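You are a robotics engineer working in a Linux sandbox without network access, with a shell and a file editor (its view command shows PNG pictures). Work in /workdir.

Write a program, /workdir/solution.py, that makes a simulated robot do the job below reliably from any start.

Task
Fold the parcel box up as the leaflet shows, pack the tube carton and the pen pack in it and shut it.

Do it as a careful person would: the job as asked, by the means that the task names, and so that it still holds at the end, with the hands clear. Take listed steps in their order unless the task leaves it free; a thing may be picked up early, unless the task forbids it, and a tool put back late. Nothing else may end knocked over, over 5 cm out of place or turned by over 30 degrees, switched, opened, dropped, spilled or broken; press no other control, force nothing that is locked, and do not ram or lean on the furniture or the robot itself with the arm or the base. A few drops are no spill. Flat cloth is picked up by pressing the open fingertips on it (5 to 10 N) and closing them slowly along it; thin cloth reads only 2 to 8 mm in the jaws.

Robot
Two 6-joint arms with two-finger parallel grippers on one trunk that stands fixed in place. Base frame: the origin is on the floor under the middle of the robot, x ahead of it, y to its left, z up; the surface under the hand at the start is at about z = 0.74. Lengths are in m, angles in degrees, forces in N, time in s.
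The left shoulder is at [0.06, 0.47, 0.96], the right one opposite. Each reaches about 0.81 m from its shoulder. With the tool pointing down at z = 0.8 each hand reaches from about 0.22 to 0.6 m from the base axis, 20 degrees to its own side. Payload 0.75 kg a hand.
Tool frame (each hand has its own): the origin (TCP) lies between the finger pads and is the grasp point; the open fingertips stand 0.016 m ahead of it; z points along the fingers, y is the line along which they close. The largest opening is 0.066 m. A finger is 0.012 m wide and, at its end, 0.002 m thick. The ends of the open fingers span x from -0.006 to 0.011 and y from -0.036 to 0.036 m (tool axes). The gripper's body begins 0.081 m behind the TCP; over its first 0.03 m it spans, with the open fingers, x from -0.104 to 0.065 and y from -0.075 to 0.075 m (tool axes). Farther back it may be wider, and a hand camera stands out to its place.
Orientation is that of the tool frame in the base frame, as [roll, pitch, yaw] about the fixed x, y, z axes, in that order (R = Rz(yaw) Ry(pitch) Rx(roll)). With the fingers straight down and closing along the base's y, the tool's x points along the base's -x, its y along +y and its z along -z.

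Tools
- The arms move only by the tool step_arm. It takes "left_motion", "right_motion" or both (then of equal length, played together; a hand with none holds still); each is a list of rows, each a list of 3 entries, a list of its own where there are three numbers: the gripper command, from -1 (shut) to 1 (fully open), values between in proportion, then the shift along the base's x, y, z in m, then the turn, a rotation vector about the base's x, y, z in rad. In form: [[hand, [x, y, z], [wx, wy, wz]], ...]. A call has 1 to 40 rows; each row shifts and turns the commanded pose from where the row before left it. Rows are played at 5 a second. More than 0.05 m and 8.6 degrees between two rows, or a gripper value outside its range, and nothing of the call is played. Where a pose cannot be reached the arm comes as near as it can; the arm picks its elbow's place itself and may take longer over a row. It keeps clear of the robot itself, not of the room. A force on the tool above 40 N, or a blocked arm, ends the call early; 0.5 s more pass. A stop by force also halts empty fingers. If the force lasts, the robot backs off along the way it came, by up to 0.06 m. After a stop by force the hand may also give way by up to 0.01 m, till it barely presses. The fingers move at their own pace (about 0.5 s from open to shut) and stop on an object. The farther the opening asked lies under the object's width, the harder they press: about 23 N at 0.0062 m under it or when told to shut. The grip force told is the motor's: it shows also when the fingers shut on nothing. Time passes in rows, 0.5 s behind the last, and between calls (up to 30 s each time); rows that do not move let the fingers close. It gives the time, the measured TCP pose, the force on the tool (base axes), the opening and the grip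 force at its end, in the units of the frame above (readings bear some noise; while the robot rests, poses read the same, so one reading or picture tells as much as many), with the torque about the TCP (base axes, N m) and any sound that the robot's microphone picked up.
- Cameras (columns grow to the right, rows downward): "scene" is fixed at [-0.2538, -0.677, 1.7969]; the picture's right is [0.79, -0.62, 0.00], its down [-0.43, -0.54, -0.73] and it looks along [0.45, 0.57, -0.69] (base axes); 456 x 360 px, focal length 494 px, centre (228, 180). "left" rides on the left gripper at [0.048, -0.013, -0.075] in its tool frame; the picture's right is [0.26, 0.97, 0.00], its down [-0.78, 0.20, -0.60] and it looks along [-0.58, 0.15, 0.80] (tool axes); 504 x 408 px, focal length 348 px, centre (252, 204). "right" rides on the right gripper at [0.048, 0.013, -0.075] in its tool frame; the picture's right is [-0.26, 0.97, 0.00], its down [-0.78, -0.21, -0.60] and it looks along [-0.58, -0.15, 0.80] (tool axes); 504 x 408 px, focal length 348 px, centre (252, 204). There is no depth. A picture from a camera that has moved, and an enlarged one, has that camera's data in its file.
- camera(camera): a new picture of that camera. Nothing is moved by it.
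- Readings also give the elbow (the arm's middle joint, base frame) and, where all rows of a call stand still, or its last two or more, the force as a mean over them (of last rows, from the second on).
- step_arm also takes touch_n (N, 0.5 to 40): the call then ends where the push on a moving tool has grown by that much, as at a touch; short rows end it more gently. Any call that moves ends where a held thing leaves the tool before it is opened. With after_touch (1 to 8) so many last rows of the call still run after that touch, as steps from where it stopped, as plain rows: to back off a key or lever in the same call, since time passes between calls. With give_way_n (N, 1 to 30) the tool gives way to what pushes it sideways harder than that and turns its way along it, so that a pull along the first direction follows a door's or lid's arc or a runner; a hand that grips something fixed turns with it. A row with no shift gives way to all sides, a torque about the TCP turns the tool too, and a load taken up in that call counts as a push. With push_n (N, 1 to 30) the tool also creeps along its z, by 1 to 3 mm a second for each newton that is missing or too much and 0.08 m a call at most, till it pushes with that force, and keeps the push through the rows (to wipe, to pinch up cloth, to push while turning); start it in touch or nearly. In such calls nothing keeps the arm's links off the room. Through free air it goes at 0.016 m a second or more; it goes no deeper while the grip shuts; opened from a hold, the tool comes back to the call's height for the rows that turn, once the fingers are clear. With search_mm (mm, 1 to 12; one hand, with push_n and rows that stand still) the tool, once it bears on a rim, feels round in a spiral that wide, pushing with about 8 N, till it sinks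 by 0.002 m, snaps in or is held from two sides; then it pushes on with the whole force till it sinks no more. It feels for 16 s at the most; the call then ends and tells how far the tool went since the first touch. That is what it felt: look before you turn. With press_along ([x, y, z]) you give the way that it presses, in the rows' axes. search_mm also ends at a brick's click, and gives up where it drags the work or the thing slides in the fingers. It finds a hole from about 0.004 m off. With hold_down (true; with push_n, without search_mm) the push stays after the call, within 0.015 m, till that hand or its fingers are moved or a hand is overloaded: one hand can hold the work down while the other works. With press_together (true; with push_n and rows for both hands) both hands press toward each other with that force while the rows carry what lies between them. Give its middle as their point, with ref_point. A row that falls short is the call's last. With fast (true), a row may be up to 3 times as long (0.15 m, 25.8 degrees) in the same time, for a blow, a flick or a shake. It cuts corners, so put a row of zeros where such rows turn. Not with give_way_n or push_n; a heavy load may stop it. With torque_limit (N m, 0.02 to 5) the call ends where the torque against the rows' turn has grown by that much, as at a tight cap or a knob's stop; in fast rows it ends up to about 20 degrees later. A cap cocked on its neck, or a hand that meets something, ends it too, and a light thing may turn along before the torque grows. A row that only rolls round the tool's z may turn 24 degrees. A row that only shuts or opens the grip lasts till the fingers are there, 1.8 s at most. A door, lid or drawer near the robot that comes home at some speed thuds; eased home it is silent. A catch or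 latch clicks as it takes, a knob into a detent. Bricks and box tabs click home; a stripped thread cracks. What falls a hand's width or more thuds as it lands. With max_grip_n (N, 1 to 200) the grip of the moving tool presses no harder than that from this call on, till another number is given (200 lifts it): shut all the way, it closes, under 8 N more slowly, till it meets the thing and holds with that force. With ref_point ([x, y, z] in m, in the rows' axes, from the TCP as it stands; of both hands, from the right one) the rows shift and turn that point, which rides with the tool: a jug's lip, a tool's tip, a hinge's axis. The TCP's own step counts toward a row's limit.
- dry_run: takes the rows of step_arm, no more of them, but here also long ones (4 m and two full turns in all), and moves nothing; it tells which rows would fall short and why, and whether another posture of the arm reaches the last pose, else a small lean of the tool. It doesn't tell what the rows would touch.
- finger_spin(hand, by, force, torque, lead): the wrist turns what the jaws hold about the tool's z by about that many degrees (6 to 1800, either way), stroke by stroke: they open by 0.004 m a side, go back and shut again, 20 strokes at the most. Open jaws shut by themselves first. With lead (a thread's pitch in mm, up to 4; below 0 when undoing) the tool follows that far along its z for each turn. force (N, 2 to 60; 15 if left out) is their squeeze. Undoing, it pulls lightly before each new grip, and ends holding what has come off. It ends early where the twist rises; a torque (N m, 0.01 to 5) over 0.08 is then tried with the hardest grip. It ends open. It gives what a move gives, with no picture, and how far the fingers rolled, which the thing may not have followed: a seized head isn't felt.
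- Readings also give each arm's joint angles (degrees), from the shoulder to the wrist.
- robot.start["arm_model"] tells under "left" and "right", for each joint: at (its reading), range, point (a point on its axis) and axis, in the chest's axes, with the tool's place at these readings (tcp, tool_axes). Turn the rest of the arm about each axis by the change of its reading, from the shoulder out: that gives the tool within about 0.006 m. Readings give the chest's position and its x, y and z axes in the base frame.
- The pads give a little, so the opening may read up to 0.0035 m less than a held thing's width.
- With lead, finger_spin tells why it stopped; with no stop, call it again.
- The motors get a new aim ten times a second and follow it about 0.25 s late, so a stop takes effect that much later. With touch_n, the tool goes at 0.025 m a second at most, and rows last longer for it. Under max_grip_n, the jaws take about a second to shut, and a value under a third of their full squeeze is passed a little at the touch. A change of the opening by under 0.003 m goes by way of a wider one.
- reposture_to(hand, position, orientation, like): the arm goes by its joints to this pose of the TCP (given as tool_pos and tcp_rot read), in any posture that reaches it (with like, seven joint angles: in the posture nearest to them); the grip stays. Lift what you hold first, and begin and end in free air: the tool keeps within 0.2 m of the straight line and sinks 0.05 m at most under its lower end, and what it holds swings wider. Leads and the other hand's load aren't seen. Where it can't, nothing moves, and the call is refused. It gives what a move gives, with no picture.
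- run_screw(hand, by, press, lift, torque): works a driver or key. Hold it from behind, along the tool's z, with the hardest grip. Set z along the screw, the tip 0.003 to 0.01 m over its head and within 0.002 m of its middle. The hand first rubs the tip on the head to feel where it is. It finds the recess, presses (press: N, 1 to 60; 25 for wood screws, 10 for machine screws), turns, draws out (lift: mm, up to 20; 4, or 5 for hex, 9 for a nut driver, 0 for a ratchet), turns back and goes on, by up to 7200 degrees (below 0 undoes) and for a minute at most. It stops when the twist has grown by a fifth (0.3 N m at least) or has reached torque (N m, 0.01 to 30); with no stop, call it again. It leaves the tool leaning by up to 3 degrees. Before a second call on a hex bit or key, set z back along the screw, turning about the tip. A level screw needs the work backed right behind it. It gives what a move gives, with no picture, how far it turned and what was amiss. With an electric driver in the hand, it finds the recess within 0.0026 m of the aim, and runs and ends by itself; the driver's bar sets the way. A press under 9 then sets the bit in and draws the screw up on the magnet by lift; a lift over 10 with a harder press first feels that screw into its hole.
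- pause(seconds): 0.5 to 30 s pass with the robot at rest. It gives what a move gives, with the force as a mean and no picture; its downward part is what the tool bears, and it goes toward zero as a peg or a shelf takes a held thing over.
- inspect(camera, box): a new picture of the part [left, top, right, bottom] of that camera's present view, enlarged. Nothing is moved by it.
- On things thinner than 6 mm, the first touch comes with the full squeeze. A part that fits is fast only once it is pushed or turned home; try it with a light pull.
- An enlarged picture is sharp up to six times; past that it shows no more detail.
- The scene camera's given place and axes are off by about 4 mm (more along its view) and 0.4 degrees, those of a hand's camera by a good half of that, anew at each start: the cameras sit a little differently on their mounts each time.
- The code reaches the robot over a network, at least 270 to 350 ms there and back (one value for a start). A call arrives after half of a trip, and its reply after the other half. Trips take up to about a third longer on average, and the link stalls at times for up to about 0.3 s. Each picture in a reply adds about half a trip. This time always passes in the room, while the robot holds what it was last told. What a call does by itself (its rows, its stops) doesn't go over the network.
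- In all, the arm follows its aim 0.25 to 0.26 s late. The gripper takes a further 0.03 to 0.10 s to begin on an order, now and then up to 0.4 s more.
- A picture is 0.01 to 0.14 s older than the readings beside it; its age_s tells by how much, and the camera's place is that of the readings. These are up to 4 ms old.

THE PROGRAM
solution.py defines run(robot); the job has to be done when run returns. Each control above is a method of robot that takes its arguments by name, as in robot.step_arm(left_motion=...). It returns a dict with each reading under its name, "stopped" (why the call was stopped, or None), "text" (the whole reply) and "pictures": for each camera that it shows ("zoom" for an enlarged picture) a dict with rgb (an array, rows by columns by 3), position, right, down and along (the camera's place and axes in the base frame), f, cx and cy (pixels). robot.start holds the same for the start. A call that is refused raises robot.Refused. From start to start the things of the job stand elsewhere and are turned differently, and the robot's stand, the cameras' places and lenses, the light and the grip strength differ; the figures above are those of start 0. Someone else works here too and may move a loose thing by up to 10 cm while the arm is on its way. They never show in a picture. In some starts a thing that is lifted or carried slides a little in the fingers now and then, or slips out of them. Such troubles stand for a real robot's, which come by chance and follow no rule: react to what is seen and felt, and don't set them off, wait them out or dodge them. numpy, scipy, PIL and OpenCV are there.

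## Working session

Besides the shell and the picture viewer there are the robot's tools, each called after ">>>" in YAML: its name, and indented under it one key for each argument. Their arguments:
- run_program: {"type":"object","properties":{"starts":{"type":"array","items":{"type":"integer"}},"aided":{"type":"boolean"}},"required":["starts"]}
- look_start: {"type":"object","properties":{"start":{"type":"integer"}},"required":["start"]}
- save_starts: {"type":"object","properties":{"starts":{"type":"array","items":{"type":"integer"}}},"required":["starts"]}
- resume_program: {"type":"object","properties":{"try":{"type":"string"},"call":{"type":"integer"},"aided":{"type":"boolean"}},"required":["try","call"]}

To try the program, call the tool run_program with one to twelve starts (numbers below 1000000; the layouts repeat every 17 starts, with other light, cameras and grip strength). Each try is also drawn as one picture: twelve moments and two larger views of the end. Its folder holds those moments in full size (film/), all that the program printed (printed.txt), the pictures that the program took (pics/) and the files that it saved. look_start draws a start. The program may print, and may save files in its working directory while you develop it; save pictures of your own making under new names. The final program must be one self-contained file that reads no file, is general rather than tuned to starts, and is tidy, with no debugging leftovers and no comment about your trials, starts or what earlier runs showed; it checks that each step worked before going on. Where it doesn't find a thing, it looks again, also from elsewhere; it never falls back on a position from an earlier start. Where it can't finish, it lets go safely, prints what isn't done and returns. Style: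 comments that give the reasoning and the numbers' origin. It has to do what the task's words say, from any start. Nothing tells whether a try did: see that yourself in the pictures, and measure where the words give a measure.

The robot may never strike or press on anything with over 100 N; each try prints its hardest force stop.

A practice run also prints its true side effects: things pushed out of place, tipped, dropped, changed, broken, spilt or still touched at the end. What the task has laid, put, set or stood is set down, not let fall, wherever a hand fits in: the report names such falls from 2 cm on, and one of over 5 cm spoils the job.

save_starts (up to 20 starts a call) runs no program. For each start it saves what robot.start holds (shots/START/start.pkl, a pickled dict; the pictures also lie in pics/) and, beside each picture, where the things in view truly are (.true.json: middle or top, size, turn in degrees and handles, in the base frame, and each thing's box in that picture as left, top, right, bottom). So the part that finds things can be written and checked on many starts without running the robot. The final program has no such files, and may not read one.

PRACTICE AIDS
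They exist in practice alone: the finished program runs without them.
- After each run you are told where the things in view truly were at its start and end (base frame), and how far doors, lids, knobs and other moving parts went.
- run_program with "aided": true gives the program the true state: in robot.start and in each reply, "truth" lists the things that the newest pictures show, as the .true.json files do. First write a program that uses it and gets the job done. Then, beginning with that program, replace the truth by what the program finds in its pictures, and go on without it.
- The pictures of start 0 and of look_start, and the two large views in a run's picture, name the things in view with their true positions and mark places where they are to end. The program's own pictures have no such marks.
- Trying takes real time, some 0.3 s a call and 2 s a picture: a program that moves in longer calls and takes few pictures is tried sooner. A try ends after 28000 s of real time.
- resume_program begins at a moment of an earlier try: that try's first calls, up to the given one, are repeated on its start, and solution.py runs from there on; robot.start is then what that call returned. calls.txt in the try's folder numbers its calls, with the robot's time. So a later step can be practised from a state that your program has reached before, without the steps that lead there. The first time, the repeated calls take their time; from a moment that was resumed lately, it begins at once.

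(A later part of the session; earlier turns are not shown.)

>>> run_program:
  starts: [43,51,39,42,44,45,48,37,50,49,38,41]
  aided: true

```text
start 43: the program ran to its end; ended at 1376 s after 531 calls; force stops 0; side effects: none; picture: runs/069_start43/film.png
truly, at the start (base frame, m): parcel box middle [0.454, 0.127, 0.741], turned 170.0 degrees; tube carton middle [0.544, 0.4, 0.749], turned -158.0 degrees; parcel box inside top [0.454, 0.125, 0.743], turned 170.0 degrees; pen pack middle [0.544, -0.263, 0.749], turned -7.0 degrees; parcel box right front ear middle [0.359, 0.251, 0.741], turned to -0.0 degrees (shut 90.0, open 0.0); parcel box inner wall middle [0.48, 0.28, 0.741], turned to 0.0 degrees (shut 90.0, open 0.0); parcel box wall top middle [0.476, 0.255, 0.741], turned to -0.0 degrees (shut 90.0, open 0.0); parcel box front wall middle [0.471, 0.23, 0.741], turned to -0.0 degrees (shut 90.0, open 0.0); parcel box right side middle [0.341, 0.146, 0.741], turned to 0.0 degrees (shut 90.0, open 0.0); parcel box left front ear middle [0.584, 0.213, 0.741], turned to -0.0 degrees (shut 90.0, open 0.0); parcel box right lid wing middle [0.316, -0.059, 0.741], turned to 0.0 degrees (shut 90.0, open 0.0); parcel box left side middle [0.566, 0.108, 0.741], turned to 0.0 degrees (shut 90.0, open 0.0); parcel box right back ear middle [0.324, 0.044, 0.741], turned to 0.0 degrees (shut 90.0, open 0.0); parcel box back wall middle [0.436, 0.024, 0.741], turned to -0.0 degrees (shut 90.0, open 0.0); parcel box lid middle [0.42, -0.074, 0.741], turned to -0.0 degrees (shut 90.0, open 0.0); parcel box lid flap middle [0.404, -0.167, 0.741], turned to 0.0 degrees (shut 90.0, open 0.0)
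truly, at the end (base frame, m): parcel box middle [0.424, 0.03, 0.741], turned -180.0 degrees; parcel box inside top [0.424, 0.028, 0.743], turned -180.0 degrees
truly, parts that move: parcel box right front ear turns from 90 (shut) to 0 (open) degrees: -0 at the start, -31.2 to 143.1 on the way, 89.6 at the end; parcel box inner wall turns from 90 (shut) to 0 (open) degrees: 0 at the start, -0.6 to 103.1 on the way, 92.7 at the end; parcel box wall top turns from 90 (shut) to 0 (open) degrees: -0 at the start, -0 to 101.7 on the way, 86.4 at the end; parcel box front wall turns from 90 (shut) to 0 (open) degrees: -0 at the start, -0.1 to 90.4 on the way, 89.4 at the end; parcel box right side turns from 90 (shut) to 0 (open) degrees: 0 at the start, 0 to 146.2 on the way, 89.5 at the end; parcel box left front ear turns from 90 (shut) to 0 (open) degrees: -0 at the start, -47.7 to 142.5 on the way, 89.6 at the end; parcel box right lid wing turns from 90 (shut) to 0 (open) degrees: 0 at the start, 0 to 162 on the way, 94.3 at the end; parcel box left side turns from 90 (shut) to 0 (open) degrees: 0 at the start, 0 to 138.5 on the way, 89 at the end
ALL DONE | END FW=89 WT=86 IW=93 BW=87 LID=94 FL=86 FS=89 FFE=90 FBE=89 FaW=98 NS=90 NFE=90 NBE=89 NW=94 @0.424,0.030,90

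start 51: the program ran to its end; ended at 1761 s after 668 calls; force stops 0; side effects: none; picture: runs/069_start51/film.png
truly, at the start (base frame, m): parcel box middle [0.346, 0.224, 0.741], turned -174.0 degrees; tube carton middle [0.379, 0.504, 0.749], turned 63.0 degrees; parcel box inside top [0.346, 0.223, 0.743], turned -174.0 degrees; pen pack middle [0.402, -0.307, 0.749], turned -64.0 degrees; parcel box inner wall middle [0.33, 0.379, 0.741], turned to 0.0 degrees (shut 90.0, open 0.0); parcel box right lid wing middle [0.264, 0.008, 0.741], turned to 0.0 degrees (shut 90.0, open 0.0); parcel box wall top middle [0.333, 0.354, 0.741], turned to -0.0 degrees (shut 90.0, open 0.0); parcel box lid middle [0.367, 0.022, 0.741], turned to 0.0 degrees (shut 90.0, open 0.0); parcel box front wall middle [0.335, 0.328, 0.741], turned to -0.0 degrees (shut 90.0, open 0.0); parcel box left front ear middle [0.449, 0.342, 0.741], turned to -0.0 degrees (shut 90.0, open 0.0); parcel box lid flap middle [0.377, -0.072, 0.741], turned to 0.0 degrees (shut 90.0, open 0.0); parcel box right back ear middle [0.244, 0.109, 0.741], turned to 0.0 degrees (shut 90.0, open 0.0); parcel box back wall middle [0.357, 0.121, 0.741], turned to -0.0 degrees (shut 90.0, open 0.0); parcel box left lid wing middle [0.471, 0.03, 0.741], turned to 0.0 degrees (shut 90.0, open 0.0); parcel box right front ear middle [0.222, 0.319, 0.741], turned to -0.0 degrees (shut 90.0, open 0.0); parcel box left side middle [0.46, 0.236, 0.741], turned to 0.0 degrees (shut 90.0, open 0.0)
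truly, at the end (base frame, m): parcel box middle [0.409, 0.031, 0.741], turned -180.0 degrees; parcel box inside top [0.409, 0.029, 0.743], turned -180.0 degrees; yellow painting shirt middle [0.639, 0.531, 0.778], its own corners (two of the hem, then the upper outer ends) [[0.661, 0.561, 0.745], [0.652, 0.503, 0.745], [0.671, 0.437, 0.745], [0.596, 0.582, 0.745]], the middle of its top edge [0.635, 0.496, 0.804], 17% lying open
truly, parts that move: parcel box inner wall turns from 90 (shut) to 0 (open) degrees: 0 at the start, -0.4 to 109 on the way, 92 at the end; parcel box right lid wing turns from 90 (shut) to 0 (open) degrees: 0 at the start, 0 to 162.1 on the way, 95.4 at the end; parcel box wall top turns from 90 (shut) to 0 (open) degrees: -0 at the start, -0 to 102.9 on the way, 87 at the end; parcel box lid turns from 90 (shut) to 0 (open) degrees: 0 at the start, -0.3 to 94.3 on the way, 94.3 at the end; parcel box front wall turns from 90 (shut) to 0 (open) degrees: -0 at the start, -0.1 to 90 on the way, 89.4 at the end; parcel box left front ear turns from 90 (shut) to 0 (open) degrees: -0 at the start, -55.9 to 144.7 on the way, 89.6 at the end; parcel box lid flap turns from 90 (shut) to 0 (open) degrees: 0 at the start, 0 to 133.8 on the way, 85.4 at the end; parcel box right back ear turns from 90 (shut) to 0 (open) degrees: 0 at the start, -44.7 to 143.8 on the way, 89.4 at the end
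ALL DONE | END FW=89 WT=87 IW=92 BW=87 LID=94 FL=85 FS=90 FFE=90 FBE=89 FaW=99 NS=90 NFE=90 NBE=89 NW=95 @0.409,0.031,90

start 39: the program ran to its end; ended at 1430 s after 545 calls; force stops 0; side effects: none; picture: runs/069_start39/film.png
truly, at the start (base frame, m): parcel box middle [0.44, 0.086, 0.741], turned 158.0 degrees; tube carton middle [0.494, 0.344, 0.749], turned -1.0 degrees; parcel box inside top [0.439, 0.084, 0.743], turned 158.0 degrees; pen pack middle [0.48, -0.405, 0.749], turned -101.0 degrees; parcel box right front ear middle [0.375, 0.228, 0.741], turned to -0.0 degrees (shut 90.0, open 0.0); parcel box lid flap middle [0.326, -0.19, 0.741], turned to 0.0 degrees (shut 90.0, open 0.0); parcel box lid middle [0.362, -0.102, 0.741], turned to 0.0 degrees (shut 90.0, open 0.0); parcel box left lid wing middle [0.458, -0.145, 0.741], turned to 0.0 degrees (shut 90.0, open 0.0); parcel box right side middle [0.334, 0.129, 0.741], turned to 0.0 degrees (shut 90.0, open 0.0); parcel box front wall middle [0.48, 0.182, 0.741], turned to -0.0 degrees (shut 90.0, open 0.0); parcel box wall top middle [0.49, 0.206, 0.741], turned to -0.0 degrees (shut 90.0, open 0.0); parcel box inner wall middle [0.499, 0.229, 0.741], turned to 0.0 degrees (shut 90.0, open 0.0); parcel box back wall middle [0.4, -0.011, 0.741], turned to -0.0 degrees (shut 90.0, open 0.0); parcel box right lid wing middle [0.265, -0.065, 0.741], turned to 0.0 degrees (shut 90.0, open 0.0); parcel box left back ear middle [0.506, -0.054, 0.741], turned to 0.0 degrees (shut 90.0, open 0.0); parcel box right back ear middle [0.295, 0.033, 0.741], turned to 0.0 degrees (shut 90.0, open 0.0)
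truly, at the end (base frame, m): parcel box middle [0.398, 0.035, 0.741], turned -179.0 degrees
truly, parts that move: parcel box right front ear turns from 90 (shut) to 0 (open) degrees: -0 at the start, -34.4 to 142.9 on the way, 89.6 at the end; parcel box lid flap turns from 90 (shut) to 0 (open) degrees: 0 at the start, 0 to 135.9 on the way, 87 at the end; parcel box lid turns from 90 (shut) to 0 (open) degrees: 0 at the start, -0.3 to 92.4 on the way, 92.4 at the end; parcel box left lid wing turns from 90 (shut) to 0 (open) degrees: 0 at the start, 0 to 171.1 on the way, 97.8 at the end; parcel box right side turns from 90 (shut) to 0 (open) degrees: 0 at the start, 0 to 145.6 on the way, 89.4 at the end; parcel box front wall turns from 90 (shut) to 0 (open) degrees: -0 at the start, -0.1 to 90.5 on the way, 89.4 at the end; parcel box wall top turns from 90 (shut) to 0 (open) degrees: -0 at the start, -0 to 100.7 on the way, 85.3 at the end; parcel box inner wall turns from 90 (shut) to 0 (open) degrees: 0 at the start, -0.6 to 108.4 on the way, 93.8 at the end
ALL DONE | END FW=89 WT=85 IW=94 BW=87 LID=92 FL=87 FS=89 FFE=90 FBE=89 FaW=98 NS=89 NFE=90 NBE=89 NW=94 @0.398,0.035,91

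start 42: the program ran to its end; ended at 1470 s after 573 calls; force stops 0; side effects: none; picture: runs/069_start42/film.png
truly, at the start (base frame, m): parcel box middle [0.444, 0.202, 0.741], turned 162.0 degrees; tube carton middle [0.501, 0.484, 0.749], turned 7.0 degrees; parcel box inside top [0.443, 0.2, 0.743], turned 162.0 degrees; pen pack middle [0.39, -0.206, 0.749], turned 81.0 degrees; parcel box right lid wing middle [0.28, 0.039, 0.741], turned to 0.0 degrees (shut 90.0, open 0.0); parcel box lid middle [0.38, 0.009, 0.741], turned to 0.0 degrees (shut 90.0, open 0.0); parcel box lid flap middle [0.35, -0.081, 0.741], turned to 0.0 degrees (shut 90.0, open 0.0); parcel box right back ear middle [0.303, 0.14, 0.741], turned to 0.0 degrees (shut 90.0, open 0.0); parcel box back wall middle [0.411, 0.103, 0.741], turned to -0.0 degrees (shut 90.0, open 0.0); parcel box wall top middle [0.485, 0.326, 0.741], turned to -0.0 degrees (shut 90.0, open 0.0); parcel box inner wall middle [0.493, 0.35, 0.741], turned to 0.0 degrees (shut 90.0, open 0.0); parcel box front wall middle [0.477, 0.301, 0.741], turned to -0.0 degrees (shut 90.0, open 0.0); parcel box left lid wing middle [0.478, -0.027, 0.741], turned to 0.0 degrees (shut 90.0, open 0.0); parcel box right side middle [0.335, 0.238, 0.741], turned to 0.0 degrees (shut 90.0, open 0.0); parcel box left back ear middle [0.519, 0.068, 0.741], turned to 0.0 degrees (shut 90.0, open 0.0); parcel box left front ear middle [0.586, 0.267, 0.741], turned to -0.0 degrees (shut 90.0, open 0.0)
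truly, at the end (base frame, m): parcel box middle [0.389, 0.038, 0.741], turned 179.0 degrees; parcel box inside top [0.389, 0.036, 0.743], turned 179.0 degrees
truly, parts that move: parcel box right lid wing turns from 90 (shut) to 0 (open) degrees: 0 at the start, 0 to 161.1 on the way, 95.2 at the end; parcel box lid turns from 90 (shut) to 0 (open) degrees: 0 at the start, -0.4 to 94.5 on the way, 94.5 at the end; parcel box lid flap turns from 90 (shut) to 0 (open) degrees: 0 at the start, 0 to 130.6 on the way, 85.1 at the end; parcel box right back ear turns from 90 (shut) to 0 (open) degrees: 0 at the start, -40.8 to 143.2 on the way, 89.4 at the end; parcel box back wall turns from 90 (shut) to 0 (open) degrees: -0 at the start, -1.3 to 90.6 on the way, 87.3 at the end; parcel box wall top turns from 90 (shut) to 0 (open) degrees: -0 at the start, -0 to 100.4 on the way, 86.5 at the end; parcel box inner wall turns from 90 (shut) to 0 (open) degrees: 0 at the start, -0.3 to 105.9 on the way, 92.6 at the end; parcel box front wall turns from 90 (shut) to 0 (open) degrees: -0 at the start, -0.1 to 90.7 on the way, 89.4 at the end
ALL DONE | END FW=89 WT=86 IW=93 BW=87 LID=94 FL=85 FS=90 FFE=90 FBE=89 FaW=95 NS=90 NFE=90 NBE=89 NW=95 @0.389,0.038,89

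start 44: the program ran to its end; ended at 1333 s after 500 calls; force stops 0; side effects: none; picture: runs/069_start44/film.png
truly, at the start (base frame, m): parcel box middle [0.289, 0.129, 0.741], turned 178.0 degrees; tube carton middle [0.357, 0.44, 0.749], turned -118.0 degrees; parcel box inside top [0.289, 0.128, 0.743], turned 178.0 degrees; pen pack middle [0.376, -0.247, 0.749], turned 85.0 degrees; parcel box left back ear middle [0.399, 0.021, 0.741], turned to 0.0 degrees (shut 90.0, open 0.0); parcel box left lid wing middle [0.385, -0.081, 0.741], turned to 0.0 degrees (shut 90.0, open 0.0); parcel box back wall middle [0.285, 0.025, 0.741], turned to -0.0 degrees (shut 90.0, open 0.0); parcel box lid middle [0.281, -0.074, 0.741], turned to 0.0 degrees (shut 90.0, open 0.0); parcel box left side middle [0.403, 0.125, 0.741], turned to 0.0 degrees (shut 90.0, open 0.0); parcel box lid flap middle [0.278, -0.168, 0.741], turned to 0.0 degrees (shut 90.0, open 0.0); parcel box right lid wing middle [0.177, -0.073, 0.741], turned to 0.0 degrees (shut 90.0, open 0.0); parcel box right back ear middle [0.171, 0.03, 0.741], turned to 0.0 degrees (shut 90.0, open 0.0); parcel box inner wall middle [0.295, 0.285, 0.741], turned to 0.0 degrees (shut 90.0, open 0.0); parcel box wall top middle [0.294, 0.259, 0.741], turned to -0.0 degrees (shut 90.0, open 0.0); parcel box left front ear middle [0.407, 0.232, 0.741], turned to -0.0 degrees (shut 90.0, open 0.0); parcel box front wall middle [0.293, 0.234, 0.741], turned to -0.0 degrees (shut 90.0, open 0.0)
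truly, at the end (base frame, m): parcel box middle [0.393, 0.033, 0.741], turned -179.0 degrees; tube carton middle [0.357, 0.44, 0.749], turned -118.0 degrees; parcel box inside top [0.393, 0.031, 0.743], turned -179.0 degrees; pen pack middle [0.399, -0.387, 0.749], turned 1.0 degrees; parcel box lid flap middle [0.397, -0.191, 0.88], turned to 61.7 degrees (shut 90.0, open 0.0); parcel box right lid wing middle [0.311, -0.136, 0.821], turned to 96.5 degrees (shut 90.0, open 0.0); parcel box lid middle [0.396, -0.145, 0.807], turned to 35.3 degrees (shut 90.0, open 0.0); parcel box left lid wing middle [0.481, -0.133, 0.821], turned to 97.4 degrees (shut 90.0, open 0.0)
truly, parts that move: parcel box left back ear turns from 90 (shut) to 0 (open) degrees: 0 at the start, -8.9 to 142.8 on the way, 82.3 at the end; parcel box left lid wing turns from 90 (shut) to 0 (open) degrees: 0 at the start, 0 to 169.5 on the way, 97.4 at the end; parcel box back wall turns from 90 (shut) to 0 (open) degrees: -0 at the start, -1 to 40.4 on the way, 11.9 at the end; parcel box lid turns from 90 (shut) to 0 (open) degrees: 0 at the start, -0.5 to 95.7 on the way, 35.3 at the end; parcel box left side turns from 90 (shut) to 0 (open) degrees: 0 at the start, 0 to 138.1 on the way, 89 at the end; parcel box lid flap turns from 90 (shut) to 0 (open) degrees: 0 at the start, 0 to 122.5 on the way, 61.7 at the end; parcel box right lid wing turns from 90 (shut) to 0 (open) degrees: 0 at the start, 0 to 163.6 on the way, 96.5 at the end; parcel box right back ear turns from 90 (shut) to 0 (open) degrees: 0 at the start, -24.5 to 142.4 on the way, 82.2 at the end
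FAILED in folding the wings and the flap: the back is at 12 degrees | END FW=89 WT=87 IW=92 BW=12 LID=35 FL=62 FS=89 FFE=90 FBE=82 FaW=97 NS=89 NFE=90 NBE=82 NW=96 @0.393,0.033,91

start 45: the program ran to its end; ended at 1476 s after 567 calls; force stops 0; side effects: none; picture: runs/069_start45/film.png
truly, at the start (base frame, m): parcel box middle [0.365, 0.142, 0.741], turned 148.0 degrees; tube carton middle [0.39, 0.402, 0.749], turned -131.0 degrees; parcel box inside top [0.364, 0.14, 0.743], turned 148.0 degrees; pen pack middle [0.394, -0.266, 0.749], turned -24.0 degrees; parcel box wall top middle [0.434, 0.252, 0.741], turned to -0.0 degrees (shut 90.0, open 0.0); parcel box inner wall middle [0.447, 0.274, 0.741], turned to 0.0 degrees (shut 90.0, open 0.0); parcel box front wall middle [0.42, 0.23, 0.741], turned to -0.0 degrees (shut 90.0, open 0.0); parcel box left front ear middle [0.518, 0.172, 0.741], turned to -0.0 degrees (shut 90.0, open 0.0); parcel box lid middle [0.258, -0.031, 0.741], turned to -0.0 degrees (shut 90.0, open 0.0); parcel box back wall middle [0.31, 0.053, 0.741], turned to -0.0 degrees (shut 90.0, open 0.0); parcel box left lid wing middle [0.345, -0.088, 0.741], turned to 0.0 degrees (shut 90.0, open 0.0); parcel box left side middle [0.462, 0.082, 0.741], turned to 0.0 degrees (shut 90.0, open 0.0); parcel box left back ear middle [0.407, -0.006, 0.741], turned to 0.0 degrees (shut 90.0, open 0.0); parcel box lid flap middle [0.208, -0.111, 0.741], turned to 0.0 degrees (shut 90.0, open 0.0); parcel box right lid wing middle [0.168, 0.022, 0.741], turned to 0.0 degrees (shut 90.0, open 0.0); parcel box right back ear middle [0.214, 0.114, 0.741], turned to 0.0 degrees (shut 90.0, open 0.0)
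truly, at the end (base frame, m): parcel box middle [0.388, 0.03, 0.741], turned 179.0 degrees; parcel box inside top [0.388, 0.029, 0.743], turned 179.0 degrees
truly, parts that move: parcel box wall top turns from 90 (shut) to 0 (open) degrees: -0 at the start, -0 to 103.4 on the way, 86.1 at the end; parcel box inner wall turns from 90 (shut) to 0 (open) degrees: 0 at the start, -0.4 to 107.6 on the way, 92.9 at the end; parcel box front wall turns from 90 (shut) to 0 (open) degrees: -0 at the start, -0.1 to 90.5 on the way, 89.4 at the end; parcel box left front ear turns from 90 (shut) to 0 (open) degrees: -0 at the start, -48.9 to 142.6 on the way, 89.6 at the end; parcel box lid turns from 90 (shut) to 0 (open) degrees: -0 at the start, -0.3 to 94.8 on the way, 94.8 at the end; parcel box back wall turns from 90 (shut) to 0 (open) degrees: -0 at the start, -1 to 90.6 on the way, 87.4 at the end; parcel box left lid wing turns from 90 (shut) to 0 (open) degrees: 0 at the start, 0 to 172 on the way, 99.6 at the end; parcel box left side turns from 90 (shut) to 0 (open) degrees: 0 at the start, 0 to 139.3 on the way, 89.6 at the end
ALL DONE | END FW=89 WT=86 IW=93 BW=87 LID=95 FL=85 FS=90 FFE=90 FBE=89 FaW=100 NS=90 NFE=90 NBE=89 NW=94 @0.388,0.030,89

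start 48: the program ran to its end; ended at 1028 s after 385 calls; force stops 0; side effects: none; picture: runs/069_start48/film.png
truly, at the start (base frame, m): parcel box middle [0.446, 0.071, 0.741], turned 173.0 degrees; tube carton middle [0.449, 0.378, 0.749], turned -24.0 degrees; parcel box inside top [0.446, 0.069, 0.743], turned 173.0 degrees; pen pack middle [0.358, -0.326, 0.749], turned 150.0 degrees; parcel box right front ear middle [0.346, 0.19, 0.741], turned to -0.0 degrees (shut 90.0, open 0.0); parcel box wall top middle [0.462, 0.2, 0.741], turned to -0.0 degrees (shut 90.0, open 0.0); parcel box front wall middle [0.458, 0.174, 0.741], turned to -0.0 degrees (shut 90.0, open 0.0); parcel box inner wall middle [0.465, 0.225, 0.741], turned to 0.0 degrees (shut 90.0, open 0.0); parcel box right side middle [0.333, 0.084, 0.741], turned to 0.0 degrees (shut 90.0, open 0.0); parcel box right lid wing middle [0.318, -0.122, 0.741], turned to 0.0 degrees (shut 90.0, open 0.0); parcel box lid middle [0.422, -0.131, 0.741], turned to 0.0 degrees (shut 90.0, open 0.0); parcel box right back ear middle [0.321, -0.019, 0.741], turned to 0.0 degrees (shut 90.0, open 0.0); parcel box lid flap middle [0.411, -0.225, 0.741], turned to 0.0 degrees (shut 90.0, open 0.0); parcel box back wall middle [0.434, -0.033, 0.741], turned to -0.0 degrees (shut 90.0, open 0.0); parcel box left front ear middle [0.572, 0.163, 0.741], turned to -0.0 degrees (shut 90.0, open 0.0); parcel box left lid wing middle [0.525, -0.146, 0.741], turned to 0.0 degrees (shut 90.0, open 0.0)
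truly, at the end (base frame, m): parcel box middle [0.388, 0.068, 0.741], turned 179.0 degrees; tube carton middle [0.397, 0.395, 0.749], turned 0.0 degrees; parcel box inside top [0.388, 0.066, 0.743], turned 179.0 degrees; pen pack middle [0.387, -0.392, 0.749], turned 179.0 degrees; parcel box right lid wing middle [0.281, -0.107, 0.816], turned to 0.3 degrees (shut 90.0, open 0.0); parcel box lid middle [0.385, -0.107, 0.814], turned to 29.2 degrees (shut 90.0, open 0.0); parcel box wall top middle [0.39, 0.146, 0.787], turned to 89.4 degrees (shut 90.0, open 0.0); parcel box front wall middle [0.39, 0.15, 0.764], turned to 89.3 degrees (shut 90.0, open 0.0); parcel box inner wall middle [0.389, 0.143, 0.764], turned to 89.7 degrees (shut 90.0, open 0.0)
truly, parts that move: parcel box right front ear turns from 90 (shut) to 0 (open) degrees: -0 at the start, -31.8 to 143.4 on the way, 89.6 at the end; parcel box wall top turns from 90 (shut) to 0 (open) degrees: -0 at the start, -0 to 105 on the way, 89.4 at the end; parcel box front wall turns from 90 (shut) to 0 (open) degrees: -0 at the start, -0.2 to 90.5 on the way, 89.3 at the end; parcel box inner wall turns from 90 (shut) to 0 (open) degrees: 0 at the start, -0.6 to 105.7 on the way, 89.7 at the end; parcel box right side turns from 90 (shut) to 0 (open) degrees: 0 at the start, 0 to 146.1 on the way, 89.6 at the end; parcel box right lid wing turns from 90 (shut) to 0 (open) degrees: 0 at the start, 0 to 0.4 on the way, 0.3 at the end; parcel box lid turns from 90 (shut) to 0 (open) degrees: 0 at the start, -0.6 to 63.5 on the way, 29.2 at the end; parcel box right back ear turns from 90 (shut) to 0 (open) degrees: 0 at the start, -27.9 to 143.6 on the way, 82.8 at the end
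FAILED in raising the back wall: the back is at 22 degrees | END FW=89 WT=89 IW=90 BW=19 LID=29 FS=89 FFE=90 FBE=81 NS=90 NFE=90 NBE=83 @0.388,0.068,89

start 37: the program ran to its end; ended at 1405 s after 537 calls; force stops 0; side effects: none; picture: runs/069_start37/film.png
truly, at the start (base frame, m): parcel box middle [0.365, 0.232, 0.741], turned 174.0 degrees; tube carton middle [0.404, 0.493, 0.749], turned 114.0 degrees; parcel box inside top [0.365, 0.23, 0.743], turned 174.0 degrees; pen pack middle [0.37, -0.177, 0.749], turned 34.0 degrees; parcel box right lid wing middle [0.239, 0.038, 0.741], turned to 0.0 degrees (shut 90.0, open 0.0); parcel box lid middle [0.343, 0.03, 0.741], turned to 0.0 degrees (shut 90.0, open 0.0); parcel box lid flap middle [0.333, -0.064, 0.741], turned to 0.0 degrees (shut 90.0, open 0.0); parcel box back wall middle [0.353, 0.128, 0.741], turned to -0.0 degrees (shut 90.0, open 0.0); parcel box right back ear middle [0.24, 0.141, 0.741], turned to 0.0 degrees (shut 90.0, open 0.0); parcel box left lid wing middle [0.446, 0.015, 0.741], turned to 0.0 degrees (shut 90.0, open 0.0); parcel box right front ear middle [0.263, 0.35, 0.741], turned to -0.0 degrees (shut 90.0, open 0.0); parcel box wall top middle [0.379, 0.361, 0.741], turned to -0.0 degrees (shut 90.0, open 0.0); parcel box front wall middle [0.376, 0.335, 0.741], turned to -0.0 degrees (shut 90.0, open 0.0); parcel box inner wall middle [0.381, 0.386, 0.741], turned to 0.0 degrees (shut 90.0, open 0.0); parcel box left back ear middle [0.467, 0.116, 0.741], turned to 0.0 degrees (shut 90.0, open 0.0); parcel box left front ear middle [0.49, 0.326, 0.741], turned to -0.0 degrees (shut 90.0, open 0.0)
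truly, at the end (base frame, m): 
truly, parts that move: parcel box right lid wing turns from 90 (shut) to 0 (open) degrees: 0 at the start, 0 to 165 on the way, 97.9 at the end; parcel box lid turns from 90 (shut) to 0 (open) degrees: 0 at the start, -0.4 to 93.1 on the way, 93.1 at the end; parcel box lid flap turns from 90 (shut) to 0 (open) degrees: 0 at the start, 0 to 133.6 on the way, 86.9 at the end; parcel box back wall turns from 90 (shut) to 0 (open) degrees: -0 at the start, -1.3 to 90.5 on the way, 89 at the end; parcel box right back ear turns from 90 (shut) to 0 (open) degrees: 0 at the start, -27.9 to 143.1 on the way, 89.5 at the end; parcel box left lid wing turns from 90 (shut) to 0 (open) degrees: 0 at the start, 0 to 168.8 on the way, 97.6 at the end; parcel box right front ear turns from 90 (shut) to 0 (open) degrees: -0 at the start, -34.5 to 143.5 on the way, 89.6 at the end; parcel box wall top turns from 90 (shut) to 0 (open) degrees: -0 at the start, -0 to 106.1 on the way, 86.9 at the end
ALL DONE | END FW=89 WT=87 IW=92 BW=89 LID=93 FL=87 FS=89 FFE=90 FBE=90 FaW=98 NS=89 NFE=90 NBE=90 NW=98 @0.396,0.036,91

start 50: the program ran to its end; ended at 969 s after 350 calls; force stops 0; side effects: none; picture: runs/069_start50/film.png
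truly, at the start (base frame, m): parcel box middle [0.444, -0.094, 0.741], turned -6.0 degrees; tube carton middle [0.354, 0.364, 0.749], turned -139.0 degrees; parcel box inside top [0.445, -0.092, 0.743], turned -6.0 degrees; pen pack middle [0.421, -0.434, 0.749], turned -175.0 degrees; parcel box left front ear middle [0.32, -0.188, 0.741], turned to -0.0 degrees (shut 90.0, open 0.0); parcel box front wall middle [0.433, -0.198, 0.741], turned to -0.0 degrees (shut 90.0, open 0.0); parcel box wall top middle [0.431, -0.223, 0.741], turned to -0.0 degrees (shut 90.0, open 0.0); parcel box inner wall middle [0.428, -0.249, 0.741], turned to 0.0 degrees (shut 90.0, open 0.0); parcel box left lid wing middle [0.362, 0.122, 0.741], turned to 0.0 degrees (shut 90.0, open 0.0); parcel box left side middle [0.331, -0.082, 0.741], turned to 0.0 degrees (shut 90.0, open 0.0); parcel box left back ear middle [0.342, 0.021, 0.741], turned to 0.0 degrees (shut 90.0, open 0.0); parcel box lid middle [0.466, 0.108, 0.741], turned to 0.0 degrees (shut 90.0, open 0.0); parcel box back wall middle [0.455, 0.01, 0.741], turned to -0.0 degrees (shut 90.0, open 0.0); parcel box right front ear middle [0.547, -0.212, 0.741], turned to -0.0 degrees (shut 90.0, open 0.0); parcel box lid flap middle [0.475, 0.202, 0.741], turned to 0.0 degrees (shut 90.0, open 0.0); parcel box right side middle [0.558, -0.106, 0.741], turned to 0.0 degrees (shut 90.0, open 0.0)
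truly, at the end (base frame, m): parcel box middle [0.389, -0.07, 0.741], turned -1.0 degrees; tube carton middle [0.392, 0.395, 0.749], turned -180.0 degrees; parcel box inside top [0.389, -0.068, 0.743], turned -1.0 degrees; pen pack middle [0.421, -0.434, 0.749], turned -175.0 degrees; parcel box lid flap middle [0.393, 0.228, 0.758], turned to 1.1 degrees (shut 90.0, open 0.0); parcel box wall top middle [0.389, -0.148, 0.787], turned to 88.8 degrees (shut 90.0, open 0.0); parcel box front wall middle [0.389, -0.151, 0.764], turned to 89.3 degrees (shut 90.0, open 0.0); parcel box inner wall middle [0.389, -0.144, 0.765], turned to 90.3 degrees (shut 90.0, open 0.0); parcel box left lid wing middle [0.287, 0.137, 0.75], turned to 0.2 degrees (shut 90.0, open 0.0); parcel box left side middle [0.298, -0.069, 0.764], turned to 89.1 degrees (shut 90.0, open 0.0)
truly, parts that move: parcel box left front ear turns from 90 (shut) to 0 (open) degrees: -0 at the start, -33.6 to 143.6 on the way, 89.6 at the end; parcel box front wall turns from 90 (shut) to 0 (open) degrees: -0 at the start, -0.2 to 89.9 on the way, 89.3 at the end; parcel box wall top turns from 90 (shut) to 0 (open) degrees: -0 at the start, -0 to 100.8 on the way, 88.8 at the end; parcel box inner wall turns from 90 (shut) to 0 (open) degrees: 0 at the start, -0.3 to 107.4 on the way, 90.3 at the end; parcel box left lid wing turns from 90 (shut) to 0 (open) degrees: 0 at the start, 0 to 0.3 on the way, 0.2 at the end; parcel box left side turns from 90 (shut) to 0 (open) degrees: 0 at the start, 0 to 144.7 on the way, 89.1 at the end; parcel box left back ear turns from 90 (shut) to 0 (open) degrees: 0 at the start, -24 to 144.5 on the way, 83 at the end; parcel box lid turns from 90 (shut) to 0 (open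) degrees: 0 at the start, -0.4 to 24.3 on the way, 2.8 at the end
FAILED in folding the wings and the flap: the back is at 3 degrees | END FW=89 WT=89 IW=90 BW=2 LID=3 FS=89 FFE=90 FBE=83 NS=89 NFE=90 NBE=83 @0.389,-0.070,-91

start 49: the program ran to its end; ended at 1483 s after 565 calls; force stops 0; side effects: none; picture: runs/069_start49/film.png
truly, at the start (base frame, m): parcel box middle [0.41, -0.076, 0.741], turned 30.0 degrees; tube carton middle [0.329, 0.355, 0.749], turned -30.0 degrees; parcel box inside top [0.409, -0.075, 0.743], turned 30.0 degrees; pen pack middle [0.338, -0.344, 0.749], turned -99.0 degrees; parcel box left front ear middle [0.365, -0.226, 0.741], turned to -0.0 degrees (shut 90.0, open 0.0); parcel box left side middle [0.311, -0.134, 0.741], turned to 0.0 degrees (shut 90.0, open 0.0); parcel box front wall middle [0.462, -0.166, 0.741], turned to -0.0 degrees (shut 90.0, open 0.0); parcel box wall top middle [0.476, -0.189, 0.741], turned to -0.0 degrees (shut 90.0, open 0.0); parcel box inner wall middle [0.488, -0.211, 0.741], turned to 0.0 degrees (shut 90.0, open 0.0); parcel box left back ear middle [0.259, -0.045, 0.741], turned to 0.0 degrees (shut 90.0, open 0.0); parcel box back wall middle [0.357, 0.013, 0.741], turned to -0.0 degrees (shut 90.0, open 0.0); parcel box lid middle [0.307, 0.099, 0.741], turned to 0.0 degrees (shut 90.0, open 0.0); parcel box right front ear middle [0.562, -0.111, 0.741], turned to -0.0 degrees (shut 90.0, open 0.0); parcel box left lid wing middle [0.215, 0.049, 0.741], turned to 0.0 degrees (shut 90.0, open 0.0); parcel box right side middle [0.508, -0.019, 0.741], turned to 0.0 degrees (shut 90.0, open 0.0); parcel box lid flap middle [0.259, 0.18, 0.741], turned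 to 0.0 degrees (shut 90.0, open 0.0)
truly, at the end (base frame, m): parcel box wall top middle [0.391, -0.112, 0.787], turned to 88.9 degrees (shut 90.0, open 0.0); parcel box front wall middle [0.391, -0.115, 0.764], turned to 89.3 degrees (shut 90.0, open 0.0); parcel box inner wall middle [0.39, -0.108, 0.765], turned to 90.2 degrees (shut 90.0, open 0.0)
truly, parts that move: parcel box left front ear turns from 90 (shut) to 0 (open) degrees: -0 at the start, -32.5 to 143.3 on the way, 89.6 at the end; parcel box left side turns from 90 (shut) to 0 (open) degrees: 0 at the start, 0 to 145.7 on the way, 89.5 at the end; parcel box front wall turns from 90 (shut) to 0 (open) degrees: -0 at the start, -0.2 to 90.5 on the way, 89.3 at the end; parcel box wall top turns from 90 (shut) to 0 (open) degrees: -0 at the start, -0 to 104.2 on the way, 88.9 at the end; parcel box inner wall turns from 90 (shut) to 0 (open) degrees: 0 at the start, 0 to 107.5 on the way, 90.2 at the end; parcel box left back ear turns from 90 (shut) to 0 (open) degrees: 0 at the start, -26.8 to 144.1 on the way, 89.4 at the end; parcel box back wall turns from 90 (shut) to 0 (open) degrees: -0 at the start, -0.3 to 90.6 on the way, 87.4 at the end; parcel box lid turns from 90 (shut) to 0 (open) degrees: 0 at the start, -0.3 to 94.3 on the way, 94.3 at the end
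ALL DONE | END FW=89 WT=89 IW=90 BW=87 LID=94 FL=85 FS=89 FFE=90 FBE=89 FaW=100 NS=90 NFE=90 NBE=89 NW=93 @0.390,-0.034,-90

start 38: the program ran to its end; ended at 1091 s after 399 calls; force stops 0; side effects: none; picture: runs/069_start38/film.png
truly, at the start (base frame, m): parcel box middle [0.37, 0.096, 0.741], turned 147.0 degrees; tube carton middle [0.336, 0.452, 0.749], turned -32.0 degrees; parcel box inside top [0.369, 0.094, 0.743], turned 147.0 degrees; pen pack middle [0.405, -0.34, 0.749], turned -98.0 degrees; parcel box lid middle [0.259, -0.075, 0.741], turned to 0.0 degrees (shut 90.0, open 0.0); parcel box right front ear middle [0.332, 0.247, 0.741], turned to -0.0 degrees (shut 90.0, open 0.0); parcel box back wall middle [0.313, 0.008, 0.741], turned to -0.0 degrees (shut 90.0, open 0.0); parcel box left lid wing middle [0.345, -0.134, 0.741], turned to 0.0 degrees (shut 90.0, open 0.0); parcel box front wall middle [0.426, 0.183, 0.741], turned to -0.0 degrees (shut 90.0, open 0.0); parcel box wall top middle [0.44, 0.205, 0.741], turned to -0.0 degrees (shut 90.0, open 0.0); parcel box inner wall middle [0.454, 0.226, 0.741], turned to 0.0 degrees (shut 90.0, open 0.0); parcel box lid flap middle [0.208, -0.154, 0.741], turned to 0.0 degrees (shut 90.0, open 0.0); parcel box left back ear middle [0.409, -0.053, 0.741], turned to 0.0 degrees (shut 90.0, open 0.0); parcel box left side middle [0.465, 0.034, 0.741], turned to 0.0 degrees (shut 90.0, open 0.0); parcel box left front ear middle [0.523, 0.124, 0.741], turned to -0.0 degrees (shut 90.0, open 0.0); parcel box leaflet middle [0.673, 0.069, 0.873], turned -89.0 degrees
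truly, at the end (base frame, m): parcel box middle [0.385, 0.07, 0.741], turned -180.0 degrees; tube carton middle [0.336, 0.452, 0.749], turned -32.0 degrees; parcel box inside top [0.385, 0.069, 0.743], turned -180.0 degrees; pen pack middle [0.389, -0.388, 0.749], turned -180.0 degrees; parcel box lid flap middle [0.385, -0.226, 0.766], turned to 1.0 degrees (shut 90.0, open 0.0); parcel box right lid wing middle [0.281, -0.135, 0.754], turned to 0.2 degrees (shut 90.0, open 0.0); parcel box lid middle [0.385, -0.132, 0.754], turned to 4.7 degrees (shut 90.0, open 0.0); parcel box wall top middle [0.385, 0.149, 0.787], turned to 89.5 degrees (shut 90.0, open 0.0); parcel box front wall middle [0.385, 0.152, 0.764], turned to 89.3 degrees (shut 90.0, open 0.0)
truly, parts that move: parcel box lid turns from 90 (shut) to 0 (open) degrees: 0 at the start, -0.3 to 53.3 on the way, 4.7 at the end; parcel box right front ear turns from 90 (shut) to 0 (open) degrees: -0 at the start, -35.5 to 143.5 on the way, 89.6 at the end; parcel box back wall turns from 90 (shut) to 0 (open) degrees: -0 at the start, -1 to 72.2 on the way, 2.7 at the end; parcel box left lid wing turns from 90 (shut) to 0 (open) degrees: 0 at the start, 0 to 0.3 on the way, 0.2 at the end; parcel box front wall turns from 90 (shut) to 0 (open) degrees: -0 at the start, -0.1 to 90.5 on the way, 89.3 at the end; parcel box wall top turns from 90 (shut) to 0 (open) degrees: -0 at the start, -0 to 103.5 on the way, 89.5 at the end; parcel box inner wall turns from 90 (shut) to 0 (open) degrees: 0 at the start, -0.3 to 108.3 on the way, 89.6 at the end; parcel box lid flap turns from 90 (shut) to 0 (open) degrees: 0 at the start, 0 to 1.3 on the way, 1 at the end
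FAILED in folding the wings and the flap: the back is at 4 degrees | END FW=89 WT=90 IW=90 BW=3 LID=5 FS=89 FFE=90 FBE=82 NS=89 NFE=90 NBE=82 @0.385,0.070,90

start 41: the program ran to its end; ended at 1506 s after 583 calls; force stops 0; side effects: none; picture: runs/069_start41/film.png
truly, at the start (base frame, m): parcel box middle [0.325, 0.047, 0.741], turned -158.0 degrees; tube carton middle [0.34, 0.37, 0.749], turned -16.0 degrees; parcel box inside top [0.325, 0.045, 0.743], turned -158.0 degrees; pen pack middle [0.425, -0.402, 0.749], turned 73.0 degrees; parcel box front wall middle [0.286, 0.143, 0.741], turned to -0.0 degrees (shut 90.0, open 0.0); parcel box wall top middle [0.277, 0.168, 0.741], turned to -0.0 degrees (shut 90.0, open 0.0); parcel box inner wall middle [0.267, 0.191, 0.741], turned to 0.0 degrees (shut 90.0, open 0.0); parcel box left front ear middle [0.391, 0.188, 0.741], turned to -0.0 degrees (shut 90.0, open 0.0); parcel box left side middle [0.431, 0.089, 0.741], turned to 0.0 degrees (shut 90.0, open 0.0); parcel box right front ear middle [0.179, 0.104, 0.741], turned to -0.0 degrees (shut 90.0, open 0.0); parcel box right lid wing middle [0.304, -0.184, 0.741], turned to 0.0 degrees (shut 90.0, open 0.0); parcel box right side middle [0.219, 0.004, 0.741], turned to 0.0 degrees (shut 90.0, open 0.0); parcel box lid middle [0.4, -0.142, 0.741], turned to 0.0 degrees (shut 90.0, open 0.0); parcel box right back ear middle [0.257, -0.092, 0.741], turned to 0.0 degrees (shut 90.0, open 0.0); parcel box back wall middle [0.363, -0.05, 0.741], turned to -0.0 degrees (shut 90.0, open 0.0); parcel box left back ear middle [0.469, -0.008, 0.741], turned to 0.0 degrees (shut 90.0, open 0.0)
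truly, at the end (base frame, m): parcel box middle [0.385, 0.039, 0.741], turned 180.0 degrees; parcel box inside top [0.385, 0.037, 0.743], turned 180.0 degrees
truly, parts that move: parcel box front wall turns from 90 (shut) to 0 (open) degrees: -0 at the start, -0.1 to 90.5 on the way, 89.3 at the end; parcel box wall top turns from 90 (shut) to 0 (open) degrees: -0 at the start, -0 to 104.3 on the way, 87.5 at the end; parcel box inner wall turns from 90 (shut) to 0 (open) degrees: 0 at the start, -0.4 to 105.7 on the way, 91.6 at the end; parcel box left front ear turns from 90 (shut) to 0 (open) degrees: -0 at the start, -51.4 to 141.8 on the way, 89.6 at the end; parcel box left side turns from 90 (shut) to 0 (open) degrees: 0 at the start, 0 to 138.2 on the way, 89 at the end; parcel box right front ear turns from 90 (shut) to 0 (open) degrees: -0 at the start, -31.6 to 143.2 on the way, 89.6 at the end; parcel box right lid wing turns from 90 (shut) to 0 (open) degrees: 0 at the start, 0 to 161.6 on the way, 95.2 at the end; parcel box right side turns from 90 (shut) to 0 (open) degrees: 0 at the start, 0 to 144.4 on the way, 89.5 at the end
ALL DONE | END FW=89 WT=88 IW=92 BW=87 LID=94 FL=86 FS=89 FFE=90 FBE=89 FaW=97 NS=90 NFE=90 NBE=89 NW=95 @0.385,0.039,90
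```

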